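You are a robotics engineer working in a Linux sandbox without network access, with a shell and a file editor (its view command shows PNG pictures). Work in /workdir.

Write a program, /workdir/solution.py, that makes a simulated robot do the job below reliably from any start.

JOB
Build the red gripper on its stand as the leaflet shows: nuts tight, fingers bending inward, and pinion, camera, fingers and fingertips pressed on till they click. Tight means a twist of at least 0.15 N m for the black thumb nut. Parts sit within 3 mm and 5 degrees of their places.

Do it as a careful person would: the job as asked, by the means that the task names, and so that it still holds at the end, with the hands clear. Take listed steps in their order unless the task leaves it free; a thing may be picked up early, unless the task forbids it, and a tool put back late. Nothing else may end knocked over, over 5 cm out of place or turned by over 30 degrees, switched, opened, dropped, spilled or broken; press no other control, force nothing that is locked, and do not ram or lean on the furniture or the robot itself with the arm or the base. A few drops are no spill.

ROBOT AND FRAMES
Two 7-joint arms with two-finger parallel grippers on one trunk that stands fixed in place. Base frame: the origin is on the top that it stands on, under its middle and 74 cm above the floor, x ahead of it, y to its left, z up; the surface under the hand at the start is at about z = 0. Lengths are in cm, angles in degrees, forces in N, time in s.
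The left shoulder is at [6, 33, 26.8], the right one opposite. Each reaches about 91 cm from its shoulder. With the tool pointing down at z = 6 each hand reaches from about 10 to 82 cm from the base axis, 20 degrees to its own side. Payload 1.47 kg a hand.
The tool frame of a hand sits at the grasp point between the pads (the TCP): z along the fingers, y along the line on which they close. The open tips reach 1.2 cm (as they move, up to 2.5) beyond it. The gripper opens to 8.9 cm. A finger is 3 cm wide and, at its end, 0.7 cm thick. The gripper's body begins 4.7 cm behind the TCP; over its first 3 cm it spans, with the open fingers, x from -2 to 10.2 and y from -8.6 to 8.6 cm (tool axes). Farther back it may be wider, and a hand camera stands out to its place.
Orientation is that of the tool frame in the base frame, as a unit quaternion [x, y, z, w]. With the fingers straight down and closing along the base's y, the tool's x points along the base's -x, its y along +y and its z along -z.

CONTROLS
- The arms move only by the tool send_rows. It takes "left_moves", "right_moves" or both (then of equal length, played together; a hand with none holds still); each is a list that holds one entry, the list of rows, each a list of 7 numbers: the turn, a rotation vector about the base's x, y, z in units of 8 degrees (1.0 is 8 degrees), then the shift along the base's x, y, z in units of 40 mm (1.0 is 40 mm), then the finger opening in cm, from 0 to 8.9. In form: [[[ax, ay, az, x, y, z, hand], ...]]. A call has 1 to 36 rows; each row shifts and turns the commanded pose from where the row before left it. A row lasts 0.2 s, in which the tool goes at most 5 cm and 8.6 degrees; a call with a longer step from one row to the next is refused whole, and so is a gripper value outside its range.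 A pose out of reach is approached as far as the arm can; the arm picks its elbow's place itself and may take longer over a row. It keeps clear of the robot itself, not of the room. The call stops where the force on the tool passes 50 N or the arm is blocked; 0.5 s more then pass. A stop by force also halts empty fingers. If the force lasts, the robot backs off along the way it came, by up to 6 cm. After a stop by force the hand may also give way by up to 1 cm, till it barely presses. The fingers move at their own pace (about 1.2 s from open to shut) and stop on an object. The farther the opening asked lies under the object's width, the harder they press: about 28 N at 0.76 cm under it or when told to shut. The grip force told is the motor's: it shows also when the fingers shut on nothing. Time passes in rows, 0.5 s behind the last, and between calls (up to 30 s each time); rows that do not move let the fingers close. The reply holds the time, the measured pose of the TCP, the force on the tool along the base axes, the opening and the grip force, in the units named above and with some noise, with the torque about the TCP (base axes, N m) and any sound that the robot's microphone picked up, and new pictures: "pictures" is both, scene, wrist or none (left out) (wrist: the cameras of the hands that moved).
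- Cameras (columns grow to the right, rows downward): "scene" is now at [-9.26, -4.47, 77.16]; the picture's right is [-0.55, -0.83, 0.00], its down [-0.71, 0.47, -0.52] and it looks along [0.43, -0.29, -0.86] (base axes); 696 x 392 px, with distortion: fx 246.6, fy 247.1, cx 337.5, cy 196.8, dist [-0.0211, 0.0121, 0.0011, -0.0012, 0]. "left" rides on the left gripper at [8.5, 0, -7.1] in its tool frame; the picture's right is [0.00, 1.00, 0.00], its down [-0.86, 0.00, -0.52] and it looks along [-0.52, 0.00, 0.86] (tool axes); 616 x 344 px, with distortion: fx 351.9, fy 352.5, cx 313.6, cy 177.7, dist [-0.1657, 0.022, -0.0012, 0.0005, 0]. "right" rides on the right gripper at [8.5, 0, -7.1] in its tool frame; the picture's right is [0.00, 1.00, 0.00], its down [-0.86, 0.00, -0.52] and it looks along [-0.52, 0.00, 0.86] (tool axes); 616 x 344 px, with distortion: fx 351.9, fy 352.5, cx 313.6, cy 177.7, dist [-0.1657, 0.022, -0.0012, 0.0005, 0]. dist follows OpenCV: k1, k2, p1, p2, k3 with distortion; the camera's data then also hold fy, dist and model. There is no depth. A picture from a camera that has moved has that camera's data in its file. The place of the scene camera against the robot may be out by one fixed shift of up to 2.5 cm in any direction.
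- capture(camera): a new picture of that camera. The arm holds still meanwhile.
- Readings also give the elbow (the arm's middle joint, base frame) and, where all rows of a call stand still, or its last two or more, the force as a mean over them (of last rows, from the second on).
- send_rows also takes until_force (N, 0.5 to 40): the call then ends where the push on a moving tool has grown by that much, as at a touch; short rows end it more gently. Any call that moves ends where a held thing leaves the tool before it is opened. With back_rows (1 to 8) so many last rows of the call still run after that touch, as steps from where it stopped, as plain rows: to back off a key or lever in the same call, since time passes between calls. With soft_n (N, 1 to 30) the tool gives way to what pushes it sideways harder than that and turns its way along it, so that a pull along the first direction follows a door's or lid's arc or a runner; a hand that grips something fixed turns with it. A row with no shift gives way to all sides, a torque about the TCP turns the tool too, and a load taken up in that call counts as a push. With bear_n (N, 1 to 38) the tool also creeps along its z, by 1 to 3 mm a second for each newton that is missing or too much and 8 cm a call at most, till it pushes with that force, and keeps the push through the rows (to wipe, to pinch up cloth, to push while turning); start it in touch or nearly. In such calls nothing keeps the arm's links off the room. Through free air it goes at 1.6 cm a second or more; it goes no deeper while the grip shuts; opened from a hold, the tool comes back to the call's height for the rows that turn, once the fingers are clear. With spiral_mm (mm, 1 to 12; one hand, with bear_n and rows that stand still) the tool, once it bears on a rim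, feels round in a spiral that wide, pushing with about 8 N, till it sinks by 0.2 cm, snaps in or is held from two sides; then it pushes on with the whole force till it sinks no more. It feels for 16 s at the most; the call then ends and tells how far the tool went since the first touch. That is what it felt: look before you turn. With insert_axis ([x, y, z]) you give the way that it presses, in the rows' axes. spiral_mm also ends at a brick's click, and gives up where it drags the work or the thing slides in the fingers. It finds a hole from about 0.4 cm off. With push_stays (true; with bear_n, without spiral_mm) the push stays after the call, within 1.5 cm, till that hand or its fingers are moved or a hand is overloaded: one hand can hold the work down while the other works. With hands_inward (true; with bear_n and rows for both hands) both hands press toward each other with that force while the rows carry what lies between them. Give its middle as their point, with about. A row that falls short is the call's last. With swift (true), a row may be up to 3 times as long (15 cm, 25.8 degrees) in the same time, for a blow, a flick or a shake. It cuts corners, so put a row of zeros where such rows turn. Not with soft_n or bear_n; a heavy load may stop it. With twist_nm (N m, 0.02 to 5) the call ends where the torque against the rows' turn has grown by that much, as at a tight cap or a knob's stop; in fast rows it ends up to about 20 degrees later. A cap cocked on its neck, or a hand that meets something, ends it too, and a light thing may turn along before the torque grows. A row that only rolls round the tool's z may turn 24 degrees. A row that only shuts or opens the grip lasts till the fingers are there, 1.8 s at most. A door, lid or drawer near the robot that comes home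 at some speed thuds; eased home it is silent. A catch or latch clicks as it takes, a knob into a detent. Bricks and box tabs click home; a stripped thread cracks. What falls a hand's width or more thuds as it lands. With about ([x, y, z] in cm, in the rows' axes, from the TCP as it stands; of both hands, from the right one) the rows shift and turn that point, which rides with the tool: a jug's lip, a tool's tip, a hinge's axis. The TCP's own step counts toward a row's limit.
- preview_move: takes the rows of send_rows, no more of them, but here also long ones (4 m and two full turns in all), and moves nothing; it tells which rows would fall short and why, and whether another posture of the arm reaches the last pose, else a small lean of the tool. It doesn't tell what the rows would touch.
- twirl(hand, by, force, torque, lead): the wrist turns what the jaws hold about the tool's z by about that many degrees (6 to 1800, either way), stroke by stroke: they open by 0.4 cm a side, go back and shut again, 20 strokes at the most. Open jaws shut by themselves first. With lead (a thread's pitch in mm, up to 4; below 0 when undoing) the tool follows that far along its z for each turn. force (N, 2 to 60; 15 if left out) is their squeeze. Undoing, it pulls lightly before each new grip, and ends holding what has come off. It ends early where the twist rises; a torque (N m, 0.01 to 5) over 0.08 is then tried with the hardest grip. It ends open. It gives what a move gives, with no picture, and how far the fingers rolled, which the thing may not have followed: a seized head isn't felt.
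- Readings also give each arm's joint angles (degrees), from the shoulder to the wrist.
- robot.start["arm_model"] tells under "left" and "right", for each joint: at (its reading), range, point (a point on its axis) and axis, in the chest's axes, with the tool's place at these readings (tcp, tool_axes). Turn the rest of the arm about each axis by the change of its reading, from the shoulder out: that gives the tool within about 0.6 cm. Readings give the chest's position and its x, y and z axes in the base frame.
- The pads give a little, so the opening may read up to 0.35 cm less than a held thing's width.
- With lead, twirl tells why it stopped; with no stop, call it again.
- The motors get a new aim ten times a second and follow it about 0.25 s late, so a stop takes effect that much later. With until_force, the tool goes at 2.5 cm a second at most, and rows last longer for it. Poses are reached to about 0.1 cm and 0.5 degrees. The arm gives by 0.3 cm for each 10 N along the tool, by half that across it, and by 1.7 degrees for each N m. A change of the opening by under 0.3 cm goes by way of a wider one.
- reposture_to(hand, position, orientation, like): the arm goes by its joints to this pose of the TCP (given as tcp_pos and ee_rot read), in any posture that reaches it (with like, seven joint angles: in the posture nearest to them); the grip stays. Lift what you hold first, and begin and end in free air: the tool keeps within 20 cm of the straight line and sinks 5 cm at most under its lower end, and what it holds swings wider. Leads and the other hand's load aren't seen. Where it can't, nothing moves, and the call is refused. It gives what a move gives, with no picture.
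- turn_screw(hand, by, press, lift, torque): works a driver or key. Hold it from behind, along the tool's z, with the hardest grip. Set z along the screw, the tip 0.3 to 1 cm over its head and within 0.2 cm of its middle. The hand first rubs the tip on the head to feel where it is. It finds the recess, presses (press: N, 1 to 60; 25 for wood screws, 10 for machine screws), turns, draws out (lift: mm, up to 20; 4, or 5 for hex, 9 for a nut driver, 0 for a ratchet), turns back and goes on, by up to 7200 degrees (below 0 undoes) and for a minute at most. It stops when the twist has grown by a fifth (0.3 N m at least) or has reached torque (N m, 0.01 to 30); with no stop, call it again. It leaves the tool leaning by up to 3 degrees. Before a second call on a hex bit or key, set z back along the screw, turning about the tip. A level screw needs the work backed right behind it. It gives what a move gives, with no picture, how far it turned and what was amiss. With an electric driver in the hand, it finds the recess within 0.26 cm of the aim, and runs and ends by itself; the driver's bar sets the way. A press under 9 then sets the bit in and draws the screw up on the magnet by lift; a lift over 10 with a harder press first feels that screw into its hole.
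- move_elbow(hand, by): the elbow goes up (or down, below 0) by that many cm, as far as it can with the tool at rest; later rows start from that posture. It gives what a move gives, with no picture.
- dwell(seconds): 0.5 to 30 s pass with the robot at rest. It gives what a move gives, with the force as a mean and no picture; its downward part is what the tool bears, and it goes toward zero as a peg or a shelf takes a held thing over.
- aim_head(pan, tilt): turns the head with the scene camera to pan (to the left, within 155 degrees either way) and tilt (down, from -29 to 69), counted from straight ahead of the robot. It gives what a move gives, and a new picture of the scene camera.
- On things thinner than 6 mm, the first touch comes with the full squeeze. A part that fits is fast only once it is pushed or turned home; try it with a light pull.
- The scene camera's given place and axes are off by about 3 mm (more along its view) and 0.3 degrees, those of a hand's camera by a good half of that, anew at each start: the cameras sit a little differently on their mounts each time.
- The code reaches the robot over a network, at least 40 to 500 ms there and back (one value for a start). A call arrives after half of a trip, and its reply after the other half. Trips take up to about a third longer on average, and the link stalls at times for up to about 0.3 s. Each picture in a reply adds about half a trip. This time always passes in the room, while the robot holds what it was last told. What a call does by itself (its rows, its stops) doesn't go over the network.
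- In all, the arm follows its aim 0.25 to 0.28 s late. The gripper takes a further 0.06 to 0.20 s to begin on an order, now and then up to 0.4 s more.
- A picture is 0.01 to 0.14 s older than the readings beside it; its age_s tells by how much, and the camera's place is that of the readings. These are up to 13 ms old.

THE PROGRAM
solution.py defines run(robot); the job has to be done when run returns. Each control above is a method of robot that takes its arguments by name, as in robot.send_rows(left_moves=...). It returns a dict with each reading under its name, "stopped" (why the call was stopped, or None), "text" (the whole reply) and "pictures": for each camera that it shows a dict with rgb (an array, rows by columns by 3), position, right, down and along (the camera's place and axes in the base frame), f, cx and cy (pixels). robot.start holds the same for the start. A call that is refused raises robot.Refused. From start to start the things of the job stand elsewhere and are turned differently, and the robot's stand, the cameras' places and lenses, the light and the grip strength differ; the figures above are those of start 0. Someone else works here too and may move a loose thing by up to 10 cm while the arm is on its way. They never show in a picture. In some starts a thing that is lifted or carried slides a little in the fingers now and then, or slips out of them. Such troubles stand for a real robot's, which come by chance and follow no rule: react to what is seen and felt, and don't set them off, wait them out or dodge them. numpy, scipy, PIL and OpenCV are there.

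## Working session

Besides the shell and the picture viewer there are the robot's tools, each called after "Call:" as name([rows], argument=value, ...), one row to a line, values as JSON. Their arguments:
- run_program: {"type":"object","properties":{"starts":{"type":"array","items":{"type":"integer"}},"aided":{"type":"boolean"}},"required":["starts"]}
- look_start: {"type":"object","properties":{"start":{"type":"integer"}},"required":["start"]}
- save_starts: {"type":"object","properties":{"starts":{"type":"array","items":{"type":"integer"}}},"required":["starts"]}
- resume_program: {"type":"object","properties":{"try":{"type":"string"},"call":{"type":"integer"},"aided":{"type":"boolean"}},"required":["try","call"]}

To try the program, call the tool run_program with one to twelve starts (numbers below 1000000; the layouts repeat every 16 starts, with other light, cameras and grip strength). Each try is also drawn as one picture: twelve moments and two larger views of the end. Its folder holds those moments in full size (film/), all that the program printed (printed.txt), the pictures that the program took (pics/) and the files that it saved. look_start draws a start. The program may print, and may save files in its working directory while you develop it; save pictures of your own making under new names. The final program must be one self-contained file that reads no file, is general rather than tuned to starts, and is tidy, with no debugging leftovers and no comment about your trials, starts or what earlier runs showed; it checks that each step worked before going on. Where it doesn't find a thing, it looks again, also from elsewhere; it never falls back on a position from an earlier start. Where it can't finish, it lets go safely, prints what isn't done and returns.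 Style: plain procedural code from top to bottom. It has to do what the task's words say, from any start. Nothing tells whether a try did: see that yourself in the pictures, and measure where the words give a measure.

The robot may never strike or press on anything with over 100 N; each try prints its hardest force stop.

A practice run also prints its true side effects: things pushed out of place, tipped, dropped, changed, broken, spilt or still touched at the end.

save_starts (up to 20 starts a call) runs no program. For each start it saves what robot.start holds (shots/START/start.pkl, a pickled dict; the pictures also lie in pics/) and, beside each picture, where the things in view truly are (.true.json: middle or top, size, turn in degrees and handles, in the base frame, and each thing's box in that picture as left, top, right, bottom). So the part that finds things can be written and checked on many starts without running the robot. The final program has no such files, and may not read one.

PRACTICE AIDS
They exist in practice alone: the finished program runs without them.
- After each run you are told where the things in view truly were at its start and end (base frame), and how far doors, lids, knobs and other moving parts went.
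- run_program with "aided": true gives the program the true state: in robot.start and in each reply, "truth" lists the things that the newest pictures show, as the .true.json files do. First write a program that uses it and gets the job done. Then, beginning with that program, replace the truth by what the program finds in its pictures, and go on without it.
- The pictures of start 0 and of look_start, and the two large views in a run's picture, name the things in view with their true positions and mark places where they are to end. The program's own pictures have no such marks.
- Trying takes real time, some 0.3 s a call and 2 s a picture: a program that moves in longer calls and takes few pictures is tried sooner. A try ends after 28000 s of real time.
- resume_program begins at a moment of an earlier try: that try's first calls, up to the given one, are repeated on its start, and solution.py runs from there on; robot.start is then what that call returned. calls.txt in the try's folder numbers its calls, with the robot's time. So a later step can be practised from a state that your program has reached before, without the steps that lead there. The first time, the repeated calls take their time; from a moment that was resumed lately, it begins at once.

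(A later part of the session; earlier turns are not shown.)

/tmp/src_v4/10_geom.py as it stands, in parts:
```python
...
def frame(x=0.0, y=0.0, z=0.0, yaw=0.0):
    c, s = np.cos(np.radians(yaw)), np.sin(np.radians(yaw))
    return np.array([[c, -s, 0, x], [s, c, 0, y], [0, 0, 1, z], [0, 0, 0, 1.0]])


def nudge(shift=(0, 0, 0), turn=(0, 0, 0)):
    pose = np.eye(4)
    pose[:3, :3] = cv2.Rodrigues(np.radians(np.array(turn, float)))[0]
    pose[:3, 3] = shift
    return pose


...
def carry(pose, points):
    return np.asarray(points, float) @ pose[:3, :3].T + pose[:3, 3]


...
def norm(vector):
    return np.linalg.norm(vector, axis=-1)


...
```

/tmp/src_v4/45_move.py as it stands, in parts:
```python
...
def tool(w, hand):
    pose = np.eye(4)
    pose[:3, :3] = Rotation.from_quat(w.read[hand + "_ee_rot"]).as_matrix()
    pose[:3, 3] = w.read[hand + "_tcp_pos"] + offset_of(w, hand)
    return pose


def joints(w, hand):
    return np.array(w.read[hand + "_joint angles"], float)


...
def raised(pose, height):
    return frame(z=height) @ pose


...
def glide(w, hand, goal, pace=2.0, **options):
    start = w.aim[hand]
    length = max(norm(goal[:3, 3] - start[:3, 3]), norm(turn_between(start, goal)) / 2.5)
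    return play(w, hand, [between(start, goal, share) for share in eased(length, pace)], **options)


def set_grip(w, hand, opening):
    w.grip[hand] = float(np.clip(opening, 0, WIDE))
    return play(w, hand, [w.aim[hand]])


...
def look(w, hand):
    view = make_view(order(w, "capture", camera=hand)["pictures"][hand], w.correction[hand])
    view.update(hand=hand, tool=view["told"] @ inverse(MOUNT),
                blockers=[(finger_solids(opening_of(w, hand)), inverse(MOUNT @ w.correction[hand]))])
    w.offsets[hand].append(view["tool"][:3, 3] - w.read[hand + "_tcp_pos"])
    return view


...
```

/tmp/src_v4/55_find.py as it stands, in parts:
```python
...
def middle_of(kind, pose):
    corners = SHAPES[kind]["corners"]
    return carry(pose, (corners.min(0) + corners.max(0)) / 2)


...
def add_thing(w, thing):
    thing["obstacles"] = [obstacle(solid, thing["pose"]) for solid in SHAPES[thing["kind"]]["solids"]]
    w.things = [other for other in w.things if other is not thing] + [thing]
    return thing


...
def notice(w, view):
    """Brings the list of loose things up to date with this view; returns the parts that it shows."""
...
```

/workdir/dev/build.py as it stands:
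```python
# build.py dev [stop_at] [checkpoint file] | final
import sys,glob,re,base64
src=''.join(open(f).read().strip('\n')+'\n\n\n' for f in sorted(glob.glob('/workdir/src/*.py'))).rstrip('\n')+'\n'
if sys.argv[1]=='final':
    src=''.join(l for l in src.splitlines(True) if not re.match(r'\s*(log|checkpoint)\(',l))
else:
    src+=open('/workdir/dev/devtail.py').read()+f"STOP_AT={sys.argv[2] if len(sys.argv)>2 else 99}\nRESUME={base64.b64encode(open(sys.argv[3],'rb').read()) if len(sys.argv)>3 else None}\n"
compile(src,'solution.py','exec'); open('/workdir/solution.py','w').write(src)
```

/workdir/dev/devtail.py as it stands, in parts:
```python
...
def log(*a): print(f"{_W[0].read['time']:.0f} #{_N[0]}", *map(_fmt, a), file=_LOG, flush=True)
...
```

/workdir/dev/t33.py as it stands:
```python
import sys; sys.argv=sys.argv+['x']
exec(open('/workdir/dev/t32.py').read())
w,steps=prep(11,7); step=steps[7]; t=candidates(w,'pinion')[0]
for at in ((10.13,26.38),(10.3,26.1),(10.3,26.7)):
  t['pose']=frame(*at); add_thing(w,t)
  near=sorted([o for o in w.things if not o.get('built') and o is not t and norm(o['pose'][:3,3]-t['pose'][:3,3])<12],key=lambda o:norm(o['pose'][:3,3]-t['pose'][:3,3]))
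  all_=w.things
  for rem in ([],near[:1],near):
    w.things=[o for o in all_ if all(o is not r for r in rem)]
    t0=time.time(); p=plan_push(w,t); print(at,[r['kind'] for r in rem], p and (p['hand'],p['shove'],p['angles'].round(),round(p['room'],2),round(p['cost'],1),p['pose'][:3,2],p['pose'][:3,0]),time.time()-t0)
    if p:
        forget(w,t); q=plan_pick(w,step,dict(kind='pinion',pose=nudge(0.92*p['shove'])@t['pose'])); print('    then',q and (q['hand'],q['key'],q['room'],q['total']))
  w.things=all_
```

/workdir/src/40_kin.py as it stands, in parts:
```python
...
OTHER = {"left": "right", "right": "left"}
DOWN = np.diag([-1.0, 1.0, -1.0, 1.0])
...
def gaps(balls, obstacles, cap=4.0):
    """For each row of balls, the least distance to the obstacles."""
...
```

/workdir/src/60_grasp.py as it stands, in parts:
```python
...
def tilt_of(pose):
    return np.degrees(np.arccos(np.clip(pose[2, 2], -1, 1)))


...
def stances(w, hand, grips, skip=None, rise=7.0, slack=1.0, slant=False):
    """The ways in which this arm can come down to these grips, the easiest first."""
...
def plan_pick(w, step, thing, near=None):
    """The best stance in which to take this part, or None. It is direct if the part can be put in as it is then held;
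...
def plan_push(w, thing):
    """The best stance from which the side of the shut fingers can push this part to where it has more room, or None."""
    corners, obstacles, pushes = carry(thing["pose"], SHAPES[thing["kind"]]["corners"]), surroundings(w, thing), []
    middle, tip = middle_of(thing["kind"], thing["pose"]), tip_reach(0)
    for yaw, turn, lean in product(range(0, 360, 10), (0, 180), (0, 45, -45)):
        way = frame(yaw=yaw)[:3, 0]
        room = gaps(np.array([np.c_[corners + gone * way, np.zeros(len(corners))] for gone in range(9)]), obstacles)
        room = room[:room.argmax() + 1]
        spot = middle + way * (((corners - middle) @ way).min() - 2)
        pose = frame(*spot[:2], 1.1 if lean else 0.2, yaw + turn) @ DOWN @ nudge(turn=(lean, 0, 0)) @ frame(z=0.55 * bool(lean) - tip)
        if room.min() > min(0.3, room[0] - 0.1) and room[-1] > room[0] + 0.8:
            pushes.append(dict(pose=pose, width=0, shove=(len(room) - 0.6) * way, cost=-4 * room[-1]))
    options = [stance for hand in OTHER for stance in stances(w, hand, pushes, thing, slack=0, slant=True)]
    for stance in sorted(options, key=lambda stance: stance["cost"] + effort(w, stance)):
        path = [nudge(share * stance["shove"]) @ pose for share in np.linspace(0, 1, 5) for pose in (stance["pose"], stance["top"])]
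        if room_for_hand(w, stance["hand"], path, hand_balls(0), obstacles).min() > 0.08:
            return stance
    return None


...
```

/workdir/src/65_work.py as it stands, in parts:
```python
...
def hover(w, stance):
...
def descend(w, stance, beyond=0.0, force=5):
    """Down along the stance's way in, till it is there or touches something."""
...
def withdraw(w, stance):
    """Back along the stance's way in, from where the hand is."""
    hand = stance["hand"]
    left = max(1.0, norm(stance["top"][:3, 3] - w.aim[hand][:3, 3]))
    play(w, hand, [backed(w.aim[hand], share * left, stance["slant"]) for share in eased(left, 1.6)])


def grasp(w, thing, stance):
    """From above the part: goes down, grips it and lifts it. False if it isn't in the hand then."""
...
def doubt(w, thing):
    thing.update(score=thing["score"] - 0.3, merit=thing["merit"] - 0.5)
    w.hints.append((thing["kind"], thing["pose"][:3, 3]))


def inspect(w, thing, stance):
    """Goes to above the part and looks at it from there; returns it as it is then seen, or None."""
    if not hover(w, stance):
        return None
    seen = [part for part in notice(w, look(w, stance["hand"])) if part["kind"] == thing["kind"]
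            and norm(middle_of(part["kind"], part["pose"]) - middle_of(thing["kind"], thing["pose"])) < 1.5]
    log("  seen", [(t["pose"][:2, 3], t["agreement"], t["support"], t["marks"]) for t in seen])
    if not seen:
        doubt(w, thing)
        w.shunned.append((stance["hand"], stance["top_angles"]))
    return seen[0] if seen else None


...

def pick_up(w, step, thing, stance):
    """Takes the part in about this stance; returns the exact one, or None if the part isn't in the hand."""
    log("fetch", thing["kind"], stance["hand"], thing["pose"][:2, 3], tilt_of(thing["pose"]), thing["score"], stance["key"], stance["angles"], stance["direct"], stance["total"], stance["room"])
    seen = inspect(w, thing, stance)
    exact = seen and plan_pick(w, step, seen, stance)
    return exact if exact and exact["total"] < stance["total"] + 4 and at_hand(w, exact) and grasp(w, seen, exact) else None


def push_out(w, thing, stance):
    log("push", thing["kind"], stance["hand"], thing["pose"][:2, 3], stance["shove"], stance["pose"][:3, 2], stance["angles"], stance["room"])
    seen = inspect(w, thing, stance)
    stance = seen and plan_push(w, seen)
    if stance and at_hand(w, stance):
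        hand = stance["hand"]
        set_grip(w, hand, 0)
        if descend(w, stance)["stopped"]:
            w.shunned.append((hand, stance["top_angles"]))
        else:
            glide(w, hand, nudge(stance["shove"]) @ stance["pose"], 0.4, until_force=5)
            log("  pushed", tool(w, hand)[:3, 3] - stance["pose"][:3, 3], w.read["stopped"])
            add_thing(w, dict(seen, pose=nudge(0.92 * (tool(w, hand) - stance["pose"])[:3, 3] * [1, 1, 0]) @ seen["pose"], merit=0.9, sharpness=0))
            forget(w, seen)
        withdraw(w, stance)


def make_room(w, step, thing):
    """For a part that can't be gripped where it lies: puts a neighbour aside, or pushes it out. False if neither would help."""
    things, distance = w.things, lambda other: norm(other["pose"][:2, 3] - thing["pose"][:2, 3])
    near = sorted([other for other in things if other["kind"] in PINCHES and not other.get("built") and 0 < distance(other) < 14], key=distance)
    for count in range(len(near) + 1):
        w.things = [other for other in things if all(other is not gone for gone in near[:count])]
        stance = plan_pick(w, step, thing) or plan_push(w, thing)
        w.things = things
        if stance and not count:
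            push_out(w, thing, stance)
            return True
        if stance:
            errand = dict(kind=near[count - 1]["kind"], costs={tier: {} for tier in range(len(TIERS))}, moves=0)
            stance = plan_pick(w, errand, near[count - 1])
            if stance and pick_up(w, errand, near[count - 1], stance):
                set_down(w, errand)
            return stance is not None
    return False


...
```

```bash
cd /workdir && cut -c1-220 runs/021_start11/log.txt
```

```text
56 #33 === STEP 0 driver cpu 15.098
56 #33 no pick pinion [10.141 26.408]
56 #33 no pick pinion [10.141 26.408]
87 #41   peer pinion [10.141 26.408  0.   ] True
87 #41 fetch finger right [10.784 20.852] 0.000 1.191 (0 180 -15 0 0) [  85   24    0  127   -7   14 -166] False 39.661 1.907
112 #52 calibrate right 3 [ 0.058  0.203 -0.062  0.001  0.071  0.026  0.096  0.141 -0.183] 0.730 [24.132 17.091  0.   ]
116 #55   seen (([10.752 20.924] 0.700 0.713 0.000))
120 #56   down False [ 0.099 -0.022  0.106]
122 #57   grip 2.200 24.000 (-0.800 -0.100 -0.500)
122 #58   load finger [ 0.067 -0.044  0.     0.     0.    -0.396] 0.539
124 #59 set down finger [ 43.745 -19.852   0.   ] 0.000 [ 14  15   0 133  15  44  32] -3.578 25.173
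149 #65 fetch camera right [16.097 21.728] 0.000 1.361 (0 0 0 0 0) [ 80  32   0 108   0  40  95] False 33.645 0.746
157 #69   seen (([16.058 21.766] 0.867 0.758 0.200))
162 #70   down False [-0.033  0.053  0.009]
164 #71   grip 2.180 24.000 (-0.100 -0.100 -0.600)
164 #72   load camera [-0.037 -0.01  -0.    -0.     0.     0.   ] 0.581
166 #73 set down camera [38.  6.  0.] 0.000 [ 51  25   0 121   0  35   6] -2.582 26.004
166 #74 REFUSED reposture_to it found no way there; nothing moved
191 #78 push pinion right [10.284 26.075] [5.074 1.847 0.   ] [-0.242  0.664 -0.707] [ 87  29   0 120 126  20 126] 0.644
198 #83   seen ()
198 #83 push pinion left [10.284 26.075] [5.074 1.847 0.   ] [-0.242  0.664 -0.707] [ 73  -1   0 165   3  61 -89] 0.644
221 #95 calibrate left 3 [-0.079  0.166  0.226  0.125  0.056  0.051 -0.102 -0.043  0.102] 0.783 [24.273 16.995  0.   ]
224 #98   seen ()
231 #102   peer pinion [10.284 26.075  0.   ] True
231 #102 push pinion left [10.148 26.187] [-7.893 -2.873  0.   ] [-0.242  0.664 -0.707] [ 59  -1   0 165  -9  60 -93] 0.261
237 #105   seen (([10.31  26.342] 0.853 0.513 0.250))
237 #105 no pick pinion [10.31  26.342]
237 #105 no pick pinion [10.31  26.342]
247 #110   peer pinion [10.31  26.342  0.   ] True
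247 #110 push pinion left [10.172 26.224] [-7.893 -2.873  0.   ] [-0.242  0.664 -0.707] [ 59  -1   0 165  -9  60 -93] 0.214
252 #113   seen (([10.24  26.342] 0.912 0.583 0.250))
264 #116   pushed [-7.865 -2.918  0.007] None
267 #117 fetch pinion right [ 3.004 23.658] 0.000 1.289 (0 0 -30 -0.450 0) [ 88  28   0 121 -79   6 -91] False 25.889 1.099
286 #125   seen (([ 2.96  23.317] 0.954 0.578 0.250))
292 #127   down False [-0.078 -0.003 -0.   ]
293 #128   grip 1.960 24.000 (0.100 -1.400 -0.100)
293 #129   load pinion [ 0.124 -0.016  0.    -0.    -0.     0.   ] 0.513
295 #130 set down pinion [ 50. -32.   0.] 0.000 [ 13  24   0 121 -33  55 -38] -2.920 -16.317
312 #136 fetch pinion right [ 50. -32.] 0.000 1.300 (0 0 0 0 0) [  1  16   0 135   0  29   1] True 6.018 4.000
315 #139   seen (([ 50.063 -31.837] 0.935 0.522 0.250))
319 #140   down False [-0.071 -0.022  0.007]
321 #141   grip 1.950 23.900 (-1.100 -1.300 0.700)
321 #142   load pinion [-0.004 -0.016 -0.    -0.     0.     0.   ] 0.469
323 #143 RESULT True
323 #143 set down pinion [ 50. -32.   0.] 0.000 [  1  16   0 135   0  29   1] -2.896 -17.162
336 #149 END
```

```bash
cd /workdir && cat dev/rz.py | head -30; python3 dev/rz.py 021_start11:83,98,105,113 1.0 2
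```

```text
# zoom on the stand with overlay of built things and the held part: rz.py run:n,n [half] [over]
exec(open('/workdir/dev/rv.py').read())
ims=[]; half=float(sys.argv[-2]); over=int(sys.argv[-1])
for a in sys.argv[1:-2]:
    r,ns=a.split(':'); V=views(r)
    for n in map(int,ns.split(',')):
        n=min(V,key=lambda m:abs(m-n)); d=V[n]; v=vw(d); st=[p for k,p,b in d['things'] if k=='stand'][0]
        im=np.uint8(255*(v['rgb'][:,:,::-1]/255.)**.7); k=half; im=cv2.resize(im,None,fx=k,fy=k,interpolation=cv2.INTER_CUBIC); M=np.array([[k,0,(k-1)/2],[0,k,(k-1)/2]])
        if over:
            B=[(SHAPES[k_]['planes'],p) for k_,p,b in d['things'] if b]
            for k_,p,b in d['things']:
                if b: draw(v,SHAPES[k_],p,im,M,(0,255,0),[x for x in B if x[1] is not p],r=8)
            if d['held']: draw(v,SHAPES[d['held']['kind']],v['tool']@d['held']['in_hand'],im,M,(255,0,255),r=8)
        im=im[::-1,::-1].copy(); cv2.putText(im,f'{r} #{n}',(3,14),0,.5,(0,0,255),1); ims.append(im)
cv2.imwrite('/workdir/v/a.png',grid(ims,2))
```

View /workdir/v/a.png

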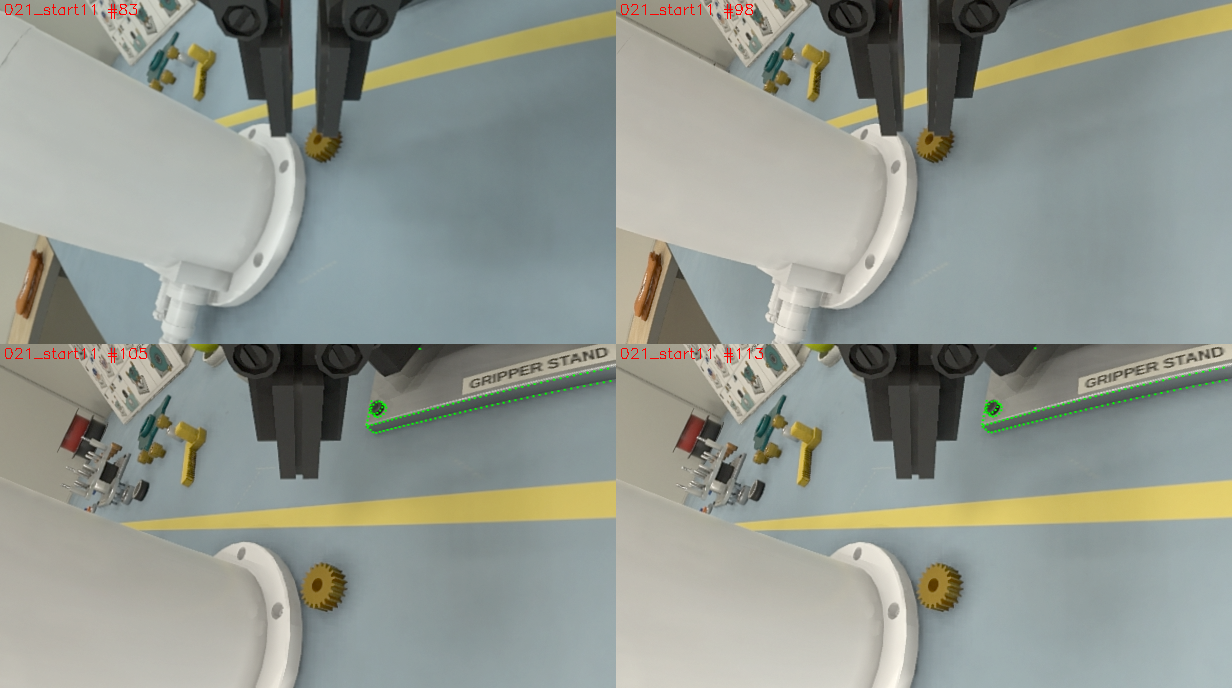

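```bash
cd /workdir && python3 - <<'EOF'
p='src/60_grasp.py'; s=open(p).read()
old=s[s.index("    for yaw, turn, lean in product(range(0, 360, 10)"):s.index("    options = [stance for hand in OTHER for stance in stances(w, hand, pushes")]
new='''    for yaw in range(0, 360, 10):
        way = frame(yaw=yaw)[:3, 0]
        room = gaps(np.array([np.c_[corners + gone * way, np.zeros(len(corners))] for gone in range(9)]), obstacles)
        room, spot = room[:room.argmax() + 1], middle + way * (((corners - middle) @ way).min() - 2)
        if room.min() > min(0.3, room[0] - 0.1) and room[-1] > room[0] + 0.8:
            for turn, lean, inset in product((0, 180), (0, 45, -45, 52, -52), (0.55, 0.2)):
                pose = frame(*spot[:2], 0, yaw + turn) @ DOWN @ nudge(turn=(lean, 0, 0)) @ frame(z=inset - tip)
                pose = raised(pose, 0.17 + 0.7 * abs(pose[2, 1]) - carry(pose, [0, 0, tip])[2])
                pushes.append(dict(pose=pose, width=0, shove=(len(room) - 0.6) * way, cost=-4 * room[-1] - 10 * inset))
'''
s=s.replace(old,new); open(p,'w').write(s)
p='src/65_work.py'; s=open(p).read()
old=s[s.index('def inspect(w, thing, stance):'):s.index('def make_room')]
new='''def pick_up(w, step, thing, stance):
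    """Looks at the part from above it and takes it in about this stance; returns the exact one, or None if that failed."""
    hand, kind = stance["hand"], thing["kind"]
    log("fetch", kind, hand, thing["pose"][:2, 3], tilt_of(thing["pose"]), thing["score"], stance["key"], stance["angles"], stance["direct"], stance["total"], stance["room"])
    if not hover(w, stance):
        return None
    seen = [part for part in notice(w, look(w, hand)) if part["kind"] == kind
            and norm(middle_of(kind, part["pose"]) - middle_of(kind, thing["pose"])) < 1.5]
    log("  seen", [(t["pose"][:2, 3], t["agreement"], t["support"], t["marks"]) for t in seen])
    if not seen:
        doubt(w, thing)
        w.shunned.append((hand, stance["top_angles"]))
        return None
    exact = plan_pick(w, step, seen[0], stance)
    if exact and exact["total"] < stance["total"] + 4 and np.abs(exact["top_angles"] - joints(w, hand)).max() < 35:
        return exact if grasp(w, seen[0], exact) else None
    return None


def push_out(w, thing, stance):
    hand = stance["hand"]
    log("push", thing["kind"], hand, thing["pose"][:2, 3], stance["shove"], stance["pose"][:3, 2], stance["angles"], stance["room"])
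    if hover(w, stance):
        set_grip(w, hand, 0)
        if not descend(w, stance)["stopped"]:
            glide(w, hand, nudge(stance["shove"]) @ stance["pose"], 0.4, until_force=5)
            log("  pushed", tool(w, hand)[:3, 3] - stance["pose"][:3, 3], w.read["stopped"])
            thing["pose"] = nudge(0.93 * (tool(w, hand) - stance["pose"])[:3, 3] * [1, 1, 0]) @ thing["pose"]
            add_thing(w, thing).update(merit=0.9, sharpness=0)
        w.shunned.append((hand, stance["top_angles"]))
        withdraw(w, stance)


'''
s=s.replace(old,new); open(p,'w').write(s)
EOF
python3 dev/t33.py
```

```text
(10.13, 26.38) [] None 0.16522216796875
(10.13, 26.38) ['finger'] ('right', array([5.32, 0.94, 0.  ]), array([ 87.,  30.,   0., 121., 155.,  25., 105.]), np.float64(0.15), np.float64(-7.8), array([-0.14,  0.78, -0.62]), array([-0.98, -0.17,  0.  ])) 0.37816715240478516
    then ('left', (0, 0, 45, 0, 0), np.float64(0.11617671754542958), np.float64(35.17392651365615))
(10.13, 26.38) ['finger', 'camera'] ('right', array([5.32, 0.94, 0.  ]), array([ 87.,  30.,   0., 121., 155.,  25., 105.]), np.float64(0.15), np.float64(-7.8), array([-0.14,  0.78, -0.62]), array([-0.98, -0.17,  0.  ])) 0.37007880210876465
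    then ('left', (0, 0, 45, 0, 0), np.float64(0.11617671754542958), np.float64(35.17392651365615))
(10.3, 26.1) [] None 0.15812444686889648
(10.3, 26.1) ['finger'] ('right', array([4.33, 0.76, 0.  ]), array([ 87.,  30.,   0., 122., 155.,  25., 105.]), np.float64(0.33), np.float64(-9.2), array([-0.14,  0.78, -0.62]), array([-0.98, -0.17,  0.  ])) 0.36051201820373535
    then ('left', (0, 0, 45, 0, 0), np.float64(0.2425128998745718), np.float64(34.30048968551655))
(10.3, 26.1) ['finger', 'camera'] ('left', array([5.07, 1.85, 0.  ]), array([ 73.,  -1.,   0., 165.,   3.,  60., -89.]), np.float64(0.62), np.float64(-12.3), array([-0.24,  0.66, -0.71]), array([-0.94, -0.34,  0.  ])) 0.3219730854034424
    then ('left', (0, 0, 58, 0, 0), np.float64(0.5186192879681244), np.float64(35.41391713218421))
(10.3, 26.7) [] None 0.16148805618286133
(10.3, 26.7) ['finger'] ('right', array([5.32, 0.94, 0.  ]), array([ 87.,  30.,   0., 121., 155.,  25., 105.]), np.float64(0.13), np.float64(-4.1), array([-0.14,  0.78, -0.62]), array([-0.98, -0.17,  0.  ])) 0.2903721332550049
    then ('left', (0, 0, 58, 0, 0), np.float64(0.3972070858348369), np.float64(36.10963970436451))
(10.3, 26.7) ['finger', 'camera'] ('right', array([5.32, 0.94, 0.  ]), array([ 87.,  30.,   0., 121., 155.,  25., 105.]), np.float64(0.13), np.float64(-4.1), array([-0.14,  0.78, -0.62]), array([-0.98, -0.17,  0.  ])) 0.2856450080871582
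    then ('left', (0, 0, 58, 0, 0), np.float64(0.3972070858348369), np.float64(36.10963970436451))
```

```bash
cd /workdir && python3 dev/build.py dev && cp -r src /tmp/src_v5 && df -h /workdir | tail -1 && du -sh runs
```

```text
/dev/vda        252G  4.0G   78G   5% /
1.3G	runs
```

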